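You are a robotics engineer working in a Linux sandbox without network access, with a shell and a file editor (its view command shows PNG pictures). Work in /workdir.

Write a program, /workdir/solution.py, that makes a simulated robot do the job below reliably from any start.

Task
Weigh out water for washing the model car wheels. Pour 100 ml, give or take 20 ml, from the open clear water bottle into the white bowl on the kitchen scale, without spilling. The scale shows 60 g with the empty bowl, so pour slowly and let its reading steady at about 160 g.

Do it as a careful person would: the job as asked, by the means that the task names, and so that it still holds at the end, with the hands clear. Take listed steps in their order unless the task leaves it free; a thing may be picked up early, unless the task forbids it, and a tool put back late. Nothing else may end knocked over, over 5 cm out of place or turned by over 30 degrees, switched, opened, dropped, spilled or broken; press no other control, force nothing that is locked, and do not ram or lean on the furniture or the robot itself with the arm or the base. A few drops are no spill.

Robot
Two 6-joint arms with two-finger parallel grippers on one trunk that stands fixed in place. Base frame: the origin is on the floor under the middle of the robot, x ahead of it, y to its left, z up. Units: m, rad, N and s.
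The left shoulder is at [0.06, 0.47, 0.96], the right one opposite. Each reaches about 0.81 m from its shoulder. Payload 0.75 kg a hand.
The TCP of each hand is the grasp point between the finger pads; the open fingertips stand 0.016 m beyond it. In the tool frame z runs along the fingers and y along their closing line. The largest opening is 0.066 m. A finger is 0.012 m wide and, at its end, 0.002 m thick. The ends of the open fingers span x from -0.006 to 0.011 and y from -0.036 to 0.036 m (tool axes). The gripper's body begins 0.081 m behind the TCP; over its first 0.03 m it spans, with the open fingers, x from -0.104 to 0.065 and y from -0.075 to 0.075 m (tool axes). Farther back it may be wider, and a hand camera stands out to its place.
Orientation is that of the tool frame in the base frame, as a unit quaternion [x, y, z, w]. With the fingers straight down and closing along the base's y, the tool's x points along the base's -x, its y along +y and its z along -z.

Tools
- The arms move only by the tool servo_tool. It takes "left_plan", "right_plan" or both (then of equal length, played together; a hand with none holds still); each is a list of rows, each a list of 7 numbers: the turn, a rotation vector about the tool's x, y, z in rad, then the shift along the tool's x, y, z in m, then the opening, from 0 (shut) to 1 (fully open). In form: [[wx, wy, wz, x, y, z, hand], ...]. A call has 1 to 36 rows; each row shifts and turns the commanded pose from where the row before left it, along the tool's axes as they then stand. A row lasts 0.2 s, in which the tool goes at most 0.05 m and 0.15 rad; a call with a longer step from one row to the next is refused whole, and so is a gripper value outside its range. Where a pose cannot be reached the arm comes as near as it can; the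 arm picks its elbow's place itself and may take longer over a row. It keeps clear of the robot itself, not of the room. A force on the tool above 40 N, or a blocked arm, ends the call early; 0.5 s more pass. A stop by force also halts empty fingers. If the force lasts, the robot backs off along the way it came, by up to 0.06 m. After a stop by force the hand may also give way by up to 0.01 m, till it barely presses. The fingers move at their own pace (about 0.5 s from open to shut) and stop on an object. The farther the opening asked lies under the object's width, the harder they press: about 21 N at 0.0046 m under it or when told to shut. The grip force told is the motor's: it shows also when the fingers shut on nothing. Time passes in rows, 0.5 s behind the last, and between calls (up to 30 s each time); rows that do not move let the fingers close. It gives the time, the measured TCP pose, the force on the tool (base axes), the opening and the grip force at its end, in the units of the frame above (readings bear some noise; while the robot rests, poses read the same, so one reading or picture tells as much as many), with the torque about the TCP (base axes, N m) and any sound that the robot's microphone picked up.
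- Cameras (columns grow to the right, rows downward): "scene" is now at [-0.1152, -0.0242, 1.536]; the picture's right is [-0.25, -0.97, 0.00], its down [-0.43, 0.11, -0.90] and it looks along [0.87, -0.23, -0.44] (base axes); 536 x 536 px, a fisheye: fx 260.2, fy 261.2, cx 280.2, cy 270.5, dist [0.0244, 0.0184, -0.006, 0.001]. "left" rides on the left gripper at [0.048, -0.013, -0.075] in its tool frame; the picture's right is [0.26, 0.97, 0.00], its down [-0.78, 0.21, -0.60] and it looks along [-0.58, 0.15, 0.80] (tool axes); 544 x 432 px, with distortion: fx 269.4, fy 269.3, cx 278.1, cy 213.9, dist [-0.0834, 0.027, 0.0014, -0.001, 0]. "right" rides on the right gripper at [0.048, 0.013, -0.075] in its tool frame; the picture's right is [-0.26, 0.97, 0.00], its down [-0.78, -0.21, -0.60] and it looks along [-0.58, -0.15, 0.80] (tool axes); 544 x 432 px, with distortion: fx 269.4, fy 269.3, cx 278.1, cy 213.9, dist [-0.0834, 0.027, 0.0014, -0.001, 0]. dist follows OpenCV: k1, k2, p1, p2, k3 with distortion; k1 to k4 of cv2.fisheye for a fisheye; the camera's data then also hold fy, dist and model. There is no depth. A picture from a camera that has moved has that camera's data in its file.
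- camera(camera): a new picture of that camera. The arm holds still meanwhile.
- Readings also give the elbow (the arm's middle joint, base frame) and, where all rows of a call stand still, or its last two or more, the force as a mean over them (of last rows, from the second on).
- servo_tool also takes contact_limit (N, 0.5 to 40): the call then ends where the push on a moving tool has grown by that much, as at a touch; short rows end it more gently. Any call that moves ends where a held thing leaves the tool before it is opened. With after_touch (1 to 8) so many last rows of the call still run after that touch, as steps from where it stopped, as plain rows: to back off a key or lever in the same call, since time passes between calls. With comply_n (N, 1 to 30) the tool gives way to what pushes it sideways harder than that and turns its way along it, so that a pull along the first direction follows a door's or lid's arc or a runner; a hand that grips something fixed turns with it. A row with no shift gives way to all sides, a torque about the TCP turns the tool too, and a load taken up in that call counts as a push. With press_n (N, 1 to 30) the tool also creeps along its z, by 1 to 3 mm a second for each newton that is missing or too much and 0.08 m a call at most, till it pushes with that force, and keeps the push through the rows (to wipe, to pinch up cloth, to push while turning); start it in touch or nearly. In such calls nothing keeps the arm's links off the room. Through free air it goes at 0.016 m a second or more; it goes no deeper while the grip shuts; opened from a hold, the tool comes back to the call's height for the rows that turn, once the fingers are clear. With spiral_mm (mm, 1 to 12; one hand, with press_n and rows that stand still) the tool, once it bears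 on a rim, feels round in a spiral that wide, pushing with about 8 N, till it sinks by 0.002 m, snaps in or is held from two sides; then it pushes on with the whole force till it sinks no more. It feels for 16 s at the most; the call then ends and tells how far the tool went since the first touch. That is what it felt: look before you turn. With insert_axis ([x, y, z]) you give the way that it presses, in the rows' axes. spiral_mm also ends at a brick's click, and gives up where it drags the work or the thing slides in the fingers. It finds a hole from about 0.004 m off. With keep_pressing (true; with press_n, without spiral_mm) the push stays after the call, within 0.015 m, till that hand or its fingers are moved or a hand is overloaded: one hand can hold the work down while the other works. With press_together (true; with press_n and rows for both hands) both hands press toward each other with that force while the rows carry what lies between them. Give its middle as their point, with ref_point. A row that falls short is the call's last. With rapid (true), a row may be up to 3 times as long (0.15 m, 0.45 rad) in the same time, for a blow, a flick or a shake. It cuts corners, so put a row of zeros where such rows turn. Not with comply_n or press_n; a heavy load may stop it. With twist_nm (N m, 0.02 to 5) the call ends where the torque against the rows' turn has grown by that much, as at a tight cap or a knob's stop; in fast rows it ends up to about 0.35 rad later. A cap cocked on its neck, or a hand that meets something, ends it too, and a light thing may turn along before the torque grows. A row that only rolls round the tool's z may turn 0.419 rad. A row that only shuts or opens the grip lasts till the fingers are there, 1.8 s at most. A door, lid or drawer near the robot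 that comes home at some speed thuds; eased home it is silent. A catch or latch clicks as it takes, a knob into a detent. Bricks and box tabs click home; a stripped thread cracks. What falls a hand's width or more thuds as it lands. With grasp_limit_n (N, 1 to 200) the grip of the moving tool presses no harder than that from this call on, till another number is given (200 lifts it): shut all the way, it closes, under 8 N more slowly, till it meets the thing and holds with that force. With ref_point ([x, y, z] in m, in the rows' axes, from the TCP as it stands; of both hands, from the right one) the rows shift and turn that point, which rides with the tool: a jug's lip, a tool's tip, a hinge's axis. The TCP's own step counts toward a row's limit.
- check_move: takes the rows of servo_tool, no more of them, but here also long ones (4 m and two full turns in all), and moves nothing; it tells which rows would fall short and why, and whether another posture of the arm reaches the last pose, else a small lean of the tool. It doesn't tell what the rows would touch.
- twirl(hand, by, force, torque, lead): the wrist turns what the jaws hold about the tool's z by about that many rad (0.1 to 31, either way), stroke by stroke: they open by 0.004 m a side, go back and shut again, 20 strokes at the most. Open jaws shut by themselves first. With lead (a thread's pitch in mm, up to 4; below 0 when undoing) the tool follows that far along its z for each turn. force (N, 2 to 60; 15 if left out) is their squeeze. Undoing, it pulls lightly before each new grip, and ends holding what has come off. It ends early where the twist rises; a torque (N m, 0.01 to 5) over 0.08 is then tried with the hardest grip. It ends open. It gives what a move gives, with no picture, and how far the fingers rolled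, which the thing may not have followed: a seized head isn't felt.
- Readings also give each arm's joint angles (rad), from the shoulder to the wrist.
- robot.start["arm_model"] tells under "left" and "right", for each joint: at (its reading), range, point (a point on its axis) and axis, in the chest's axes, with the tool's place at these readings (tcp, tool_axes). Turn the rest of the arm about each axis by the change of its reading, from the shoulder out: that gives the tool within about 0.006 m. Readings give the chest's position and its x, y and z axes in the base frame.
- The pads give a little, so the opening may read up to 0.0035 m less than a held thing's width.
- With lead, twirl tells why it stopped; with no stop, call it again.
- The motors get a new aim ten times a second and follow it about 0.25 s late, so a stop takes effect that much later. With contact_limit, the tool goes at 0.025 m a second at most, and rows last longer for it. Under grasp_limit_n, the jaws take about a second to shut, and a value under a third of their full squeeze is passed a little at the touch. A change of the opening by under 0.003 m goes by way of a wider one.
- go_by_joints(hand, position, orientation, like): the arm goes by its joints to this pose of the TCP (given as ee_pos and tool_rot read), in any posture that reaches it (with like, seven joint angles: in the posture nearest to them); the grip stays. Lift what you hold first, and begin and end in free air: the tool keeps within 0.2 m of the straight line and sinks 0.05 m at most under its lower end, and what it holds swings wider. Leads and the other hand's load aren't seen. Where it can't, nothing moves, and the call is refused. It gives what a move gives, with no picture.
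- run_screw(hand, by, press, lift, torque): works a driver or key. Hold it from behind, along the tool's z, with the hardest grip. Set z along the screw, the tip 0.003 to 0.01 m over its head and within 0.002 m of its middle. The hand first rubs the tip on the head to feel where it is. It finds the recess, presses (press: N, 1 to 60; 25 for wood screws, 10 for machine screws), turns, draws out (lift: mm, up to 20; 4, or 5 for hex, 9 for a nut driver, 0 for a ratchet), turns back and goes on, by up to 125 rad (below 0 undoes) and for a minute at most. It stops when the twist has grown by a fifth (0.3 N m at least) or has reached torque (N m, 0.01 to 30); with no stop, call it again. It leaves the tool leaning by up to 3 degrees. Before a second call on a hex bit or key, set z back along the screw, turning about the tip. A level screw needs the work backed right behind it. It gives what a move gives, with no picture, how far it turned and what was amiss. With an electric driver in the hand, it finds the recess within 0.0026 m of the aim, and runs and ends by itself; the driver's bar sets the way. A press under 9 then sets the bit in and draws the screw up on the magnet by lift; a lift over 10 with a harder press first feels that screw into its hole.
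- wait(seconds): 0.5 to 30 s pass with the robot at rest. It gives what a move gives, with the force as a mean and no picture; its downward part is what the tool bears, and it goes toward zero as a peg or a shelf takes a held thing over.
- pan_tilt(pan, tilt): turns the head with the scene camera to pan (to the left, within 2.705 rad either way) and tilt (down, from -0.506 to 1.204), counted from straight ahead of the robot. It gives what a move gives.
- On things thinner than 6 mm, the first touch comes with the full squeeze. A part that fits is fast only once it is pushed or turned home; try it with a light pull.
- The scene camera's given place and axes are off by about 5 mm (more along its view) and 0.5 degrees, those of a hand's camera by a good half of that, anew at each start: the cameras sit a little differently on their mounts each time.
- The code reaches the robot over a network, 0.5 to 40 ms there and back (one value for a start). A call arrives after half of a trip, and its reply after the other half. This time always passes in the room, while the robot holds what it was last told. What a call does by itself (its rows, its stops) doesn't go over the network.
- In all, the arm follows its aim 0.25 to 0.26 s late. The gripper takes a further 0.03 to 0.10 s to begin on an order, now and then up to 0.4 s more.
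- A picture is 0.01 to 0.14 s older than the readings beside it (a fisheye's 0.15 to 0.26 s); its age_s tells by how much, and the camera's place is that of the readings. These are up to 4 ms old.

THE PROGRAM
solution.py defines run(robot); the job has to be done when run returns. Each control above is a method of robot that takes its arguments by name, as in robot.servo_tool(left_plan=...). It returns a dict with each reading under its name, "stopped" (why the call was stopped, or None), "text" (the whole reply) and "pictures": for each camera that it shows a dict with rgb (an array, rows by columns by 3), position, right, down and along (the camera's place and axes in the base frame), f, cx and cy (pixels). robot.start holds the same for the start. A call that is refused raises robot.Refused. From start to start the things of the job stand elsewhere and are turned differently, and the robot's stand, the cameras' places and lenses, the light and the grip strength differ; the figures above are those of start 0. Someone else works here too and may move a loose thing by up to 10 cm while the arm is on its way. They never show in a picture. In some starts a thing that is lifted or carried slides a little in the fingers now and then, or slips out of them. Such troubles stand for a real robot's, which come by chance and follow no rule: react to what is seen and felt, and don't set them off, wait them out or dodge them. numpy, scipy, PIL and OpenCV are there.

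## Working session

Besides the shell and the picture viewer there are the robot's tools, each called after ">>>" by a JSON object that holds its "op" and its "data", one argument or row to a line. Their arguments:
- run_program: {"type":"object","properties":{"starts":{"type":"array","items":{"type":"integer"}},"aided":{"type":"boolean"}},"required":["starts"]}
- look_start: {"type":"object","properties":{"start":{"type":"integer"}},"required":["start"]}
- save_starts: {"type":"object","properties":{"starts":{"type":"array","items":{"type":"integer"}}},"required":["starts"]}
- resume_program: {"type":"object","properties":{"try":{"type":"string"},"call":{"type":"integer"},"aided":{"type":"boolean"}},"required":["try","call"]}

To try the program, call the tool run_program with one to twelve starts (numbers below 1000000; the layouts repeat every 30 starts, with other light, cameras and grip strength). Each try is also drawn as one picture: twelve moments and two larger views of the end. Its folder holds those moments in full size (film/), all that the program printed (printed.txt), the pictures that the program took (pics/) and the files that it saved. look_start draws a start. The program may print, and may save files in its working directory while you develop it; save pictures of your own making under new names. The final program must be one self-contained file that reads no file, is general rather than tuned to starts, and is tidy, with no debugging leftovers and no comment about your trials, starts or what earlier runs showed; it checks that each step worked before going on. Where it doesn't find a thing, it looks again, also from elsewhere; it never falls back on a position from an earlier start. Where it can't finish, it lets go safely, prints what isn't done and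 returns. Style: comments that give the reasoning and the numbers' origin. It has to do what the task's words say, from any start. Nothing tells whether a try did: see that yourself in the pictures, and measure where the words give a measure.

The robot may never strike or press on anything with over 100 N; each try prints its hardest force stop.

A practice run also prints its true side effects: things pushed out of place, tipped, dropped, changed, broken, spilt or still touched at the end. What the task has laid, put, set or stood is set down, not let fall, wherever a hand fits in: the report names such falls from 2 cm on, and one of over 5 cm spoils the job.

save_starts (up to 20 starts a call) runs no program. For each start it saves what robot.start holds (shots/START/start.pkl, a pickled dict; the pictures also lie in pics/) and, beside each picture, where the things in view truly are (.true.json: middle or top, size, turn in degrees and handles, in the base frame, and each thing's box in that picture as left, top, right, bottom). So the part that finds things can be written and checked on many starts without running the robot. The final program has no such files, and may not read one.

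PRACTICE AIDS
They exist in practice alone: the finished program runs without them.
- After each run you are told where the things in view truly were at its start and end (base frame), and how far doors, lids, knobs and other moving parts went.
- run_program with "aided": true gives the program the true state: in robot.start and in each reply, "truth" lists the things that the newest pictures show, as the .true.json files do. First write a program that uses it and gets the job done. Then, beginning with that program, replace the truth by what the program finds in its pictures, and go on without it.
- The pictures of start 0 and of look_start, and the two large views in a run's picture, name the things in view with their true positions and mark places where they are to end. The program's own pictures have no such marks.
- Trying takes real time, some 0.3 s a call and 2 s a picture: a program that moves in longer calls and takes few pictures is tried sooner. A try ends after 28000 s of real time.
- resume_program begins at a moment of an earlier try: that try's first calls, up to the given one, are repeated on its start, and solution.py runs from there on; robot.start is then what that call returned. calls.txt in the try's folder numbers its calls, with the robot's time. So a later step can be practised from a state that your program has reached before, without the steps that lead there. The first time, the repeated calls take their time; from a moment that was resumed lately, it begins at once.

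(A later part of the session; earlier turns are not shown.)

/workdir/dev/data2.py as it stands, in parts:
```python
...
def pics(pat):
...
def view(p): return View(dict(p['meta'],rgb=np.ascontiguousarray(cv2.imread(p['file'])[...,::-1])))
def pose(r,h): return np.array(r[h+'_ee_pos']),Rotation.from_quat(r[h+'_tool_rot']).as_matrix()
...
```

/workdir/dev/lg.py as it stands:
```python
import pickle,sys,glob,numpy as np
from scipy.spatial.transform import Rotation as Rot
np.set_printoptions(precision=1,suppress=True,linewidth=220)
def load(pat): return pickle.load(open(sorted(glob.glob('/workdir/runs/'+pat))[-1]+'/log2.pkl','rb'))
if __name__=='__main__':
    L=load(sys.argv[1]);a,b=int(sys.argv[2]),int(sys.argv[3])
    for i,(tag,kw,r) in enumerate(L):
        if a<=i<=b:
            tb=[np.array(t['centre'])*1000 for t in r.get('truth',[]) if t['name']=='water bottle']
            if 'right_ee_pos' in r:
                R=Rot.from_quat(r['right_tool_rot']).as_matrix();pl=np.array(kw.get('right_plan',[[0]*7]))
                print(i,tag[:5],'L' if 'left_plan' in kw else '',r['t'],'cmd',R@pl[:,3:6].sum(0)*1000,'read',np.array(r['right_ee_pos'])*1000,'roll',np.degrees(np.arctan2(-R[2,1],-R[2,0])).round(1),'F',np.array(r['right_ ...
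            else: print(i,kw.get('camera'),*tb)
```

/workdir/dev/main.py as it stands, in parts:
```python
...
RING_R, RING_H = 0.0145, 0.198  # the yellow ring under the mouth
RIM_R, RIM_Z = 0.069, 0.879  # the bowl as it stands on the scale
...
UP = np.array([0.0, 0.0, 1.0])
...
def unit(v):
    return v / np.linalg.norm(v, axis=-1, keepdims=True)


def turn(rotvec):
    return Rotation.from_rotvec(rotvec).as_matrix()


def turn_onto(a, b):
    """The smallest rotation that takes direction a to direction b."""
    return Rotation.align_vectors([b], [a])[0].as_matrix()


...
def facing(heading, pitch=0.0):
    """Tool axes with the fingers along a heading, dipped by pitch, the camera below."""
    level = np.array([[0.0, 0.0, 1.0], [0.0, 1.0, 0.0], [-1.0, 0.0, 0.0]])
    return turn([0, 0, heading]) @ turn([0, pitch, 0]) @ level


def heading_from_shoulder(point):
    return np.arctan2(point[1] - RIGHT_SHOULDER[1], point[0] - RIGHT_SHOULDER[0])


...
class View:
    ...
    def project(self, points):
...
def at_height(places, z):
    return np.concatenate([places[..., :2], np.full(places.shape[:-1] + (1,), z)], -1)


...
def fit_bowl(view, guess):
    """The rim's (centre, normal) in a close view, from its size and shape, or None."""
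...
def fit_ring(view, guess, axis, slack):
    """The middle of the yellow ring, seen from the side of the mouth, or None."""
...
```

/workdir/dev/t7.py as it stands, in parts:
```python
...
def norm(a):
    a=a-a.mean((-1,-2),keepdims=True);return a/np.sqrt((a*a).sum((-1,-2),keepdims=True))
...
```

View /workdir/pics/a.png

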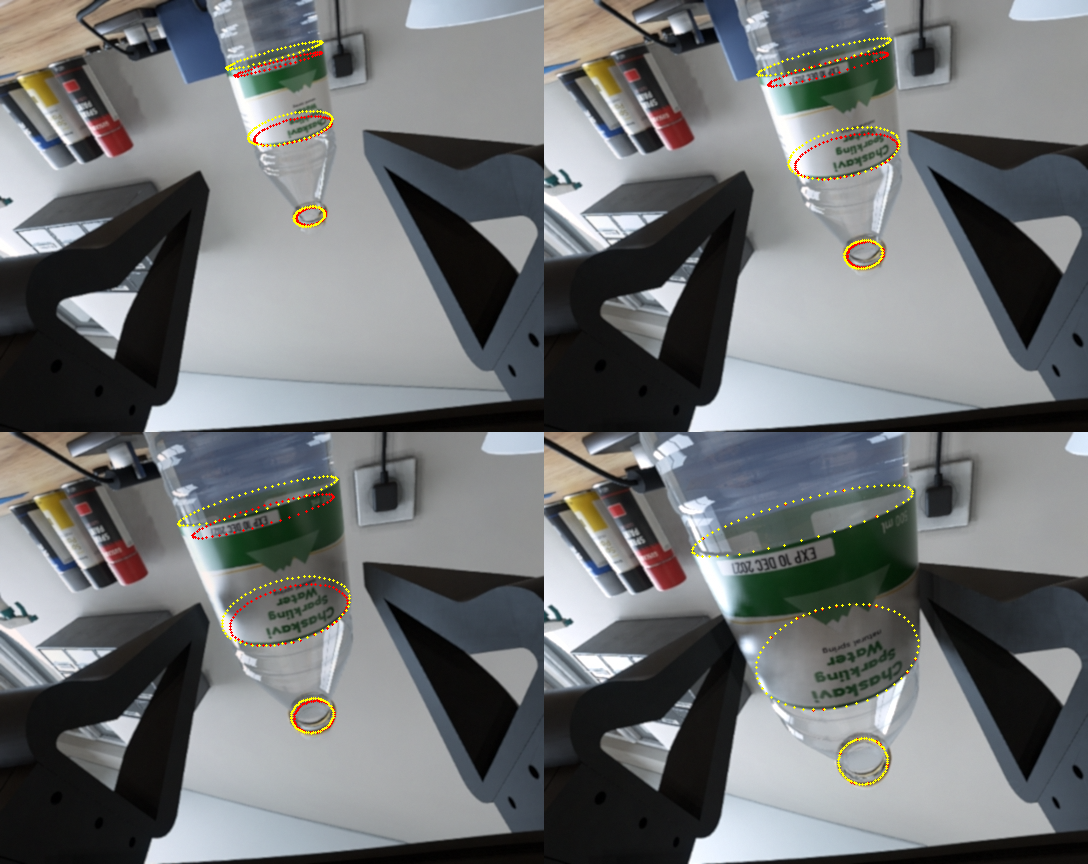

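```bash
cd /workdir/dev; ls ../shots | head -3; ls ../shots/21 ../shots/21/pics; python3 -c "
import json,glob
for t in json.load(open(glob.glob('/workdir/shots/21/pics/*scene*.true.json')[0])): print(t)
"; cat ../tab.py
```

```text
0
1
10
../shots/21:
pics
start.pkl

../shots/21/pics:
000_left.json
000_left.png
000_left.true.json
000_right.json
000_right.png
000_right.true.json
000_scene.json
000_scene.png
000_scene.true.json
time_s
things
import json,pickle,glob,numpy as np
for i in range(30):
    T={}
    for c in ['scene','left','right']:
        for t in json.load(open(f'shots/{i}/pics/000_{c}.true.json'))['things']: T[t['name']]=t
    s=pickle.load(open(f'shots/{i}/start.pkl','rb'))
    b=T.get('water bottle');w=T.get('wash bowl');k=T.get('kitchen scale');u=T.get('kitchen scale tare button')
    f=lambda t:(t['centre'],t.get('size'),t.get('yaw')) if t else None
    print(i,'B',f(b),'W',f(w),'K',f(k), [n for n in T if n not in('water bottle','wash bowl','kitchen scale','kitchen scale tare button')], s['head pan, tilt'],s['chest position'])
```

```bash
cd /workdir/dev; cat > t24.py <<'E'
from data2 import *
import main
S=[]
for s in('0','201','202','203'):
    P=pics('010*start'+s);Ls=[p for p in P if p['cam']=='left'][1:]
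    W=at_height(np.array(Ls[5]['T']['wash bowl']['centre']),RIM_Z);out=[]
    Ls=[p for p in Ls if p['r']['right_opening']<0.062]
    c,nr=fit_bowl(view(Ls[-45]),W);F=turn_onto(nr,UP);print(s,(c-W)*1000,np.degrees(nr[:2]))
    for p in Ls[-34:-4:6]:
        v=view(p);v.eye=W+F@(v.eye-c);v.axes=F@v.axes;t,R=pose(p['r'],'right')
        E=turn(np.radians({'0':[.7,.4,-.7],'201':[2.6,2.5,-1.3],'202':[-5.4,-4.2,7.8],'203':[-2.9,-1.2,2.3]}[s]))
        a=E@R@unit(np.array([-1,0,{'0':-.058,'201':.029,'202':-.025,'203':-.028}[s]]));ring=np.array(p['T']['water bottle']['centre'])+(RING_H-0.1065)*a
        S.append((s,v,ring,a))
for r in (0.0145,0.014,0.0135,0.013):
    main.RING_R=r;o={}
    for s,v,ring,a in S:
        f=fit_ring(v,ring,a,0.04)
        if f is not None:
            ray=unit(ring-v.eye);d=f-ring;o.setdefault(s,[]).append(int(d@ray*1000))
    print(r,o)
ims=[]
main.RING_R=0.0137
for s,v,ring,a in S[::5]:
    f=fit_ring(v,ring,a,0.04);im=v.picture['rgb'][...,::-1].copy()
    an=np.linspace(0,6.28,16);rad=np.c_[np.cos(an),np.sin(an),0*an]@turn_onto(UP,a).T
    for q in v.project(f+0.0137*rad): cv2.circle(im,tuple(int(k) for k in q),0,(0,0,255),-1)
    ims.append(im)
cv2.imwrite('/workdir/pics/a.png',np.vstack([np.hstack(ims[0:2]),np.hstack(ims[2:4])]))
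E
python3 t24.py
```

```text
0 [ -3.6 -12.3   4.7] [-2.   1.2]
201 [-4.9 -9.7  2.8] [-2.2 -2. ]
202 [-1.2 -3.2 -1.4] [-2.2  1.3]
203 [ -9.7  -0.2 -15.3] [3.1 1. ]
0.0145 {'0': [7, 11, 13, 7, 5], '201': [21, 16, 17, 18, 22], '202': [13, 18, 15, 17, 12], '203': [14, 16, 13, 12, 13]}
0.014 {'0': [-1, 3, 4, 0, -4], '201': [9, 6, 6, 7, 11], '202': [2, 7, 6, 2, 3], '203': [4, 6, 2, 3, 2]}
0.0135 {'0': [-12, -6, -6, -9, -14], '201': [3, -4, -3, 0, 2], '202': [-6, -4, -4, -8, -9], '203': [-6, -3, -7, -8, -7]}
0.013 {'0': [-21, -15, -14, -19, -24], '201': [-9, -15, -14, -13, -12], '202': [-14, -20, -16, -18, -18], '203': [-16, -15, -17, -18, -17]}
```

View /workdir/pics/a.png

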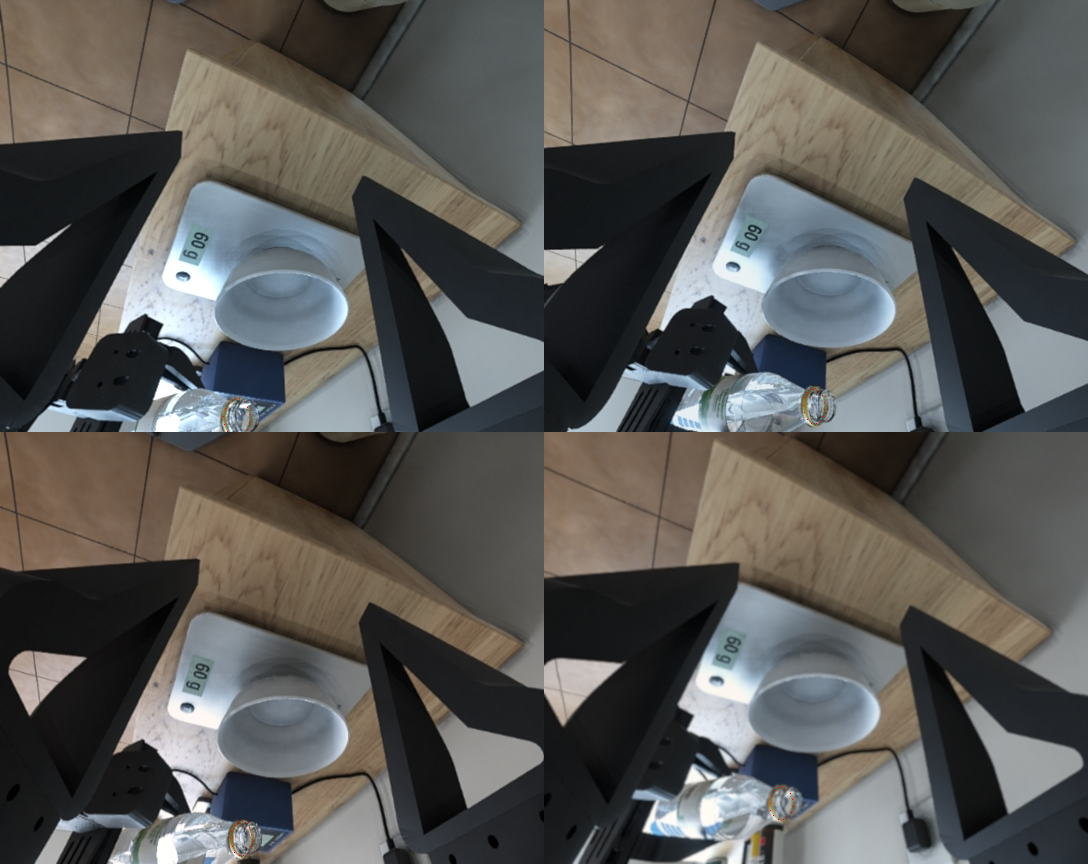

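```bash
cd /workdir/dev; cat > t25.py <<'E'
from data2 import *
import json
def approach_heading(bottle, bowl):
    back = np.linspace(0, 0.3, 31)[:, None]
    half_width = np.minimum(0.04 + 0.43 * back, 0.075)
    def room(heading):
        _, left, ahead = facing(heading).T
        flank = bottle - back * ahead + half_width * left
        return np.linalg.norm((flank - bowl)[:, :2], axis=1).min() - RIM_R
    h=max(heading_from_shoulder(bottle) + np.radians(np.arange(0,28,2)), key=lambda h:min(room(h),0.012))
    return h,room(h),room(heading_from_shoulder(bottle))
u=np.array([1,-1,0])/2**.5;v=np.array([1,1,0])/2**.5
for i in range(30):
    T={}
    for c in ['scene','left','right']:
        for t in json.load(open(f'../shots/{i}/pics/000_{c}.true.json'))['things']: T[t['name']]=t
    if 'water bottle' not in T: print(i,'?');continue
    b=np.array(T['water bottle']['centre']);w=np.array(T['kitchen scale']['centre'])+[.0125,.0125,0] if 'kitchen scale' in T else np.array(T['wash bowl']['centre'])
    h,r,r0=approach_heading(b,w)
    _,left,ahead=facing(h).T
    c=w+0.205*u-0.033*v-b;s=-(c@ahead);hw=min(0.04+0.43*max(s,0),0.075)
    # station distance to right flank
    back=np.linspace(-0.016,0.3,80)[:,None];fl=b-back*ahead-np.clip(0.04+0.43*back,0.036,0.075)*left-w
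    d=np.hypot(np.maximum(0.205-fl@u,0),np.maximum(-0.033-fl@v,0)).min()
    so=b-0.18*ahead-w
    print(i,np.array([(b-w)@u,(b-w)@v])*1000,'rad',np.degrees(heading_from_shoulder(b)).round(),'h',np.degrees(h).round(),'rim',round(r*1000),round(r0*1000),'station',round(d*1000),'standoff rel bowl (ahead,left)',np.array([so@ahead,so@left])*1000)
E
python3 t25.py
```

```text
0 [ 145.7 -119.5] rad 32.0 h 32.0 rim 85 85 station 82 standoff rel bowl (ahead,left) [-264.3 -168.5]
1 [145.7 -57.3] rad 32.0 h 32.0 rim 46 46 station 26 standoff rel bowl (ahead,left) [-204.3 -154.6]
2 [ 199.4 -119.5] rad 27.0 h 27.0 rim 123 123 station 83 standoff rel bowl (ahead,left) [-230.6 -226.9]
3 [159.8 -96.9] rad 26.0 h 26.0 rim 78 78 station 60 standoff rel bowl (ahead,left) [-220.9 -182.3]
4 [ 145. -116.] rad 30.0 h 30.0 rim 81 81 station 80 standoff rel bowl (ahead,left) [-255.3 -169.7]
5 [ 145.7 -129.4] rad 31.0 h 31.0 rim 91 91 station 92 standoff rel bowl (ahead,left) [-270.4 -172.6]
6 [ 163.3 -113.1] rad 29.0 h 29.0 rim 92 92 station 75 standoff rel bowl (ahead,left) [-242.5 -188.6]
7 [143.5 -82. ] rad 28.0 h 28.0 rim 57 57 station 50 standoff rel bowl (ahead,left) [-216.8 -161.2]
8 [ 163.3 -116. ] rad 30.0 h 30.0 rim 94 94 station 77 standoff rel bowl (ahead,left) [-249.1 -188. ]
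9 [156.3 -38.2] rad 32.0 h 32.0 rim 43 43 station 10 standoff rel bowl (ahead,left) [-182.  -160.9]
10 [192.3 -95.5] rad 27.0 h 27.0 rim 101 101 station 59 standoff rel bowl (ahead,left) [-209.6 -212.7]
11 [140.  -23.3] rad 33.0 h 33.0 rim 23 23 station 25 standoff rel bowl (ahead,left) [-174.9 -141.8]
12 [146.4 -53.7] rad 32.0 h 32.0 rim 44 44 station 24 standoff rel bowl (ahead,left) [-198.2 -154.9]
13 [ 142.8 -129.4] rad 31.0 h 31.0 rim 90 90 station 92 standoff rel bowl (ahead,left) [-271.9 -169.4]
14 [130.1 -54.4] rad 33.0 h 33.0 rim 32 32 station 39 standoff rel bowl (ahead,left) [-206.  -138.6]
15 [ 170.4 -130.1] rad 29.0 h 29.0 rim 109 109 station 92 standoff rel bowl (ahead,left) [-257.5 -199.9]
16 [ 147.8 -121.6] rad 31.0 h 31.0 rim 87 87 station 84 standoff rel bowl (ahead,left) [-262.3 -172.8]
17 [149.2 -79.2] rad 32.0 h 32.0 rim 61 61 station 42 standoff rel bowl (ahead,left) [-223.  -163.4]
18 [146.4 -89.1] rad 33.0 h 33.0 rim 65 65 station 52 standoff rel bowl (ahead,left) [-235.8 -162. ]
19 [ 142.8 -112.4] rad 32.0 h 32.0 rim 77 77 station 76 standoff rel bowl (ahead,left) [-256.4 -164.9]
20 [148.5 -60.1] rad 31.0 h 31.0 rim 49 49 station 27 standoff rel bowl (ahead,left) [-203.  -158.5]
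21 [149.2  17. ] rad 33.0 h 37.0 rim 12 6 station 4 standoff rel bowl (ahead,left) [-141.5 -145.1]
22 [ 180.3 -124.5] rad 28.0 h 28.0 rim 112 112 station 87 standoff rel bowl (ahead,left) [-246.8 -208.7]
23 [151.3 -65.8] rad 32.0 h 32.0 rim 55 55 station 29 standoff rel bowl (ahead,left) [-209.7 -162.3]
24 [ 179.6 -108.2] rad 29.0 h 29.0 rim 102 102 station 70 standoff rel bowl (ahead,left) [-233.1 -202.8]
25 [ 145.  -101.8] rad 31.0 h 31.0 rim 71 71 station 66 standoff rel bowl (ahead,left) [-242.6 -165.7]
26 [ 138.6 -105.4] rad 33.0 h 33.0 rim 70 70 station 70 standoff rel bowl (ahead,left) [-254.3 -157.4]
27 [ 145.  -137.2] rad 30.0 h 30.0 rim 96 96 station 100 standoff rel bowl (ahead,left) [-274.1 -176. ]
28 [ 157.  -130.8] rad 30.0 h 30.0 rim 100 100 station 92 standoff rel bowl (ahead,left) [-265.7 -185.5]
29 [149.9 -58.7] rad 32.0 h 32.0 rim 50 50 station 24 standoff rel bowl (ahead,left) [-203.8 -159.2]
```

```bash
cd /workdir/dev; cat > t26.py <<'E'
from data2 import *
import sys
for s in sys.argv[1:]:
    L=load(s);last=None;print(s);r0=None
    for i,(tag,kw,r) in enumerate(L):
        if 'right_opening' in r: r0=r
        for t in r.get('truth',[]):
            if t['name']=='water bottle':
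                if r0['right_opening']>0.062 or (last is not None and last[2]>0.062) or t['centre'][2]<0.909:
                    cur=(np.array(t['centre'])*1000,t['yaw'],r0['right_opening'])
                    if last is None or np.abs(cur[0]-last[0]).max()>0.5 or cur[1]!=last[1] or (cur[2]>0.062)!=(last[2]>0.062): print('  ',i,tag[:6],*cur)
                    last=cur
E
python3 t26.py '010*start0' '010*start201' '010*start202' '010*start203'; grep -v MOVED ../runs/010_start0/printed.txt | grep -v mouth_miss | cut -c1-200
```

```text
010*start0
   0 start [ 638. -106.  906.] 52.0 0.0663
   28 servo_ [ 638. -106.  906.] 52.0 0.0597
   30 servo_ [ 638. -106.  907.] 52.0 0.0597
   37 servo_ [ 639. -105.  907.] 52.0 0.0597
   178 servo_ [ 639. -108.  907.] 47.0 0.0591
   180 servo_ [ 639. -108.  906.] 47.0 0.0658
010*start201
   0 start [666. -82. 906.] -29.0 0.066
   20 servo_ [667. -81. 906.] -27.0 0.066
   22 servo_ [666. -81. 907.] -27.0 0.059
   25 servo_ [666. -80. 907.] -27.0 0.059
   31 servo_ [667. -80. 907.] -27.0 0.059
   33 servo_ [665. -77. 907.] -23.0 0.0594
   35 camera [666. -77. 908.] -23.0 0.0594
   36 servo_ [664. -77. 907.] -23.0 0.066
   37 servo_ [663. -77. 906.] -21.0 0.066
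   58 servo_ [663. -76. 907.] -21.0 0.0583
   60 servo_ [663. -76. 906.] -21.0 0.0583
   66 servo_ [661. -77. 907.] -21.0 0.0583
   203 servo_ [671. -77. 906.] -20.0 0.066
010*start202
   0 start [ 623. -169.  906.] -78.0 0.066
   28 servo_ [ 623. -169.  907.] -78.0 0.0588
   30 servo_ [ 624. -169.  907.] -78.0 0.0588
   170 servo_ [ 624. -172.  907.] -78.0 0.0586
   172 servo_ [ 624. -173.  906.] -78.0 0.0662
010*start203
   0 start [ 644. -107.  906.] 151.0 0.0659
   20 servo_ [ 647. -106.  907.] 159.0 0.0659
   22 servo_ [ 648. -105.  907.] 162.0 0.0659
   24 servo_ [ 648. -104.  907.] 162.0 0.0586
   31 wait [ 649. -104.  907.] 162.0 0.0586
   162 servo_ [ 649. -103.  907.] 165.0 0.0585
   164 servo_ [ 649. -103.  906.] 165.0 0.0661
  6 t=  8.0 get_ready [-0.4  2.8 -2.7]
  7 t=  8.0 find_things [ 637.9 -105.3  900. ] true [ 638. -106.  906.] bowl [617.7  83.  879. ]
 27 t= 25.4 approach True heading 32.0 err [ 0.7  0.4 -0.7] offset [-3.2  3.3 -7.2] true [ 638. -106.  906.]
 36 t= 32.6 steady_grams 60
 44 t= 38.1 carry [ 1.8 -0.2 -1.7] [ 0.3 -2.6] open 0.0592 mid [ 637.3 -105.3  938.5] true [ 635. -104.  939.] F [ -0.1   1.  -11.3]
    48 fit [ 4.5 -0.1 -2. ] -> (array([15.6,  0.1, -2.8]), array([ 0.2, -3.3])) true [652. -73. 933.]
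 52 t= 44.2 carry [15.5  0.1 -2.8] [ 0.1 -3.3] open 0.0592 mid [669.7 -41.8 940.8] true [668. -42. 941.] F [-20.3 -15.7   2.1]
 55 t= 45.8 steady_grams 60
151 t= 89.7 pour_up_to -0.3:60 -0.3:60 -0.0:60 0.0:60 53.9:60 57.0:60 59.9:60 63.2:60 66.1:60 69.4:60 72.2:60 75.2:60 78.1:60 79.1:60 79.7:60 80.2:60 81.1:60 81.9:60 82.5:60 83.1:60 84.0:60 84.7:60 85
154 t= 91.3 steady_grams 159
167 t=102.2 carry [15.5  0.1 -2.8] [ 0.1 -3.3] open 0.0591 mid [670.3 -37.9 937.3] true [669. -38. 937.] F [ 16.1  11.6 -10.6]
175 t=108.1 carry [15.5  0.1 -2.8] [ 0.2 -3.3] open 0.0591 mid [ 639.6 -105.4  942.9] true [ 638. -104.  944.] F [ 17.5  11.2 -10.8]
179 t=111.6 carry [15.5  0.1 -2.8] [ 0.2 -3.3] open 0.0591 mid [ 640.  -109.4  905.7] true [ 639. -108.  907.] F [-13.2  -9.2   5.9]
182 t=117.8 put_back [ 639. -108.  906.]
188 t=123.1 steady_grams 159
scale 159
```

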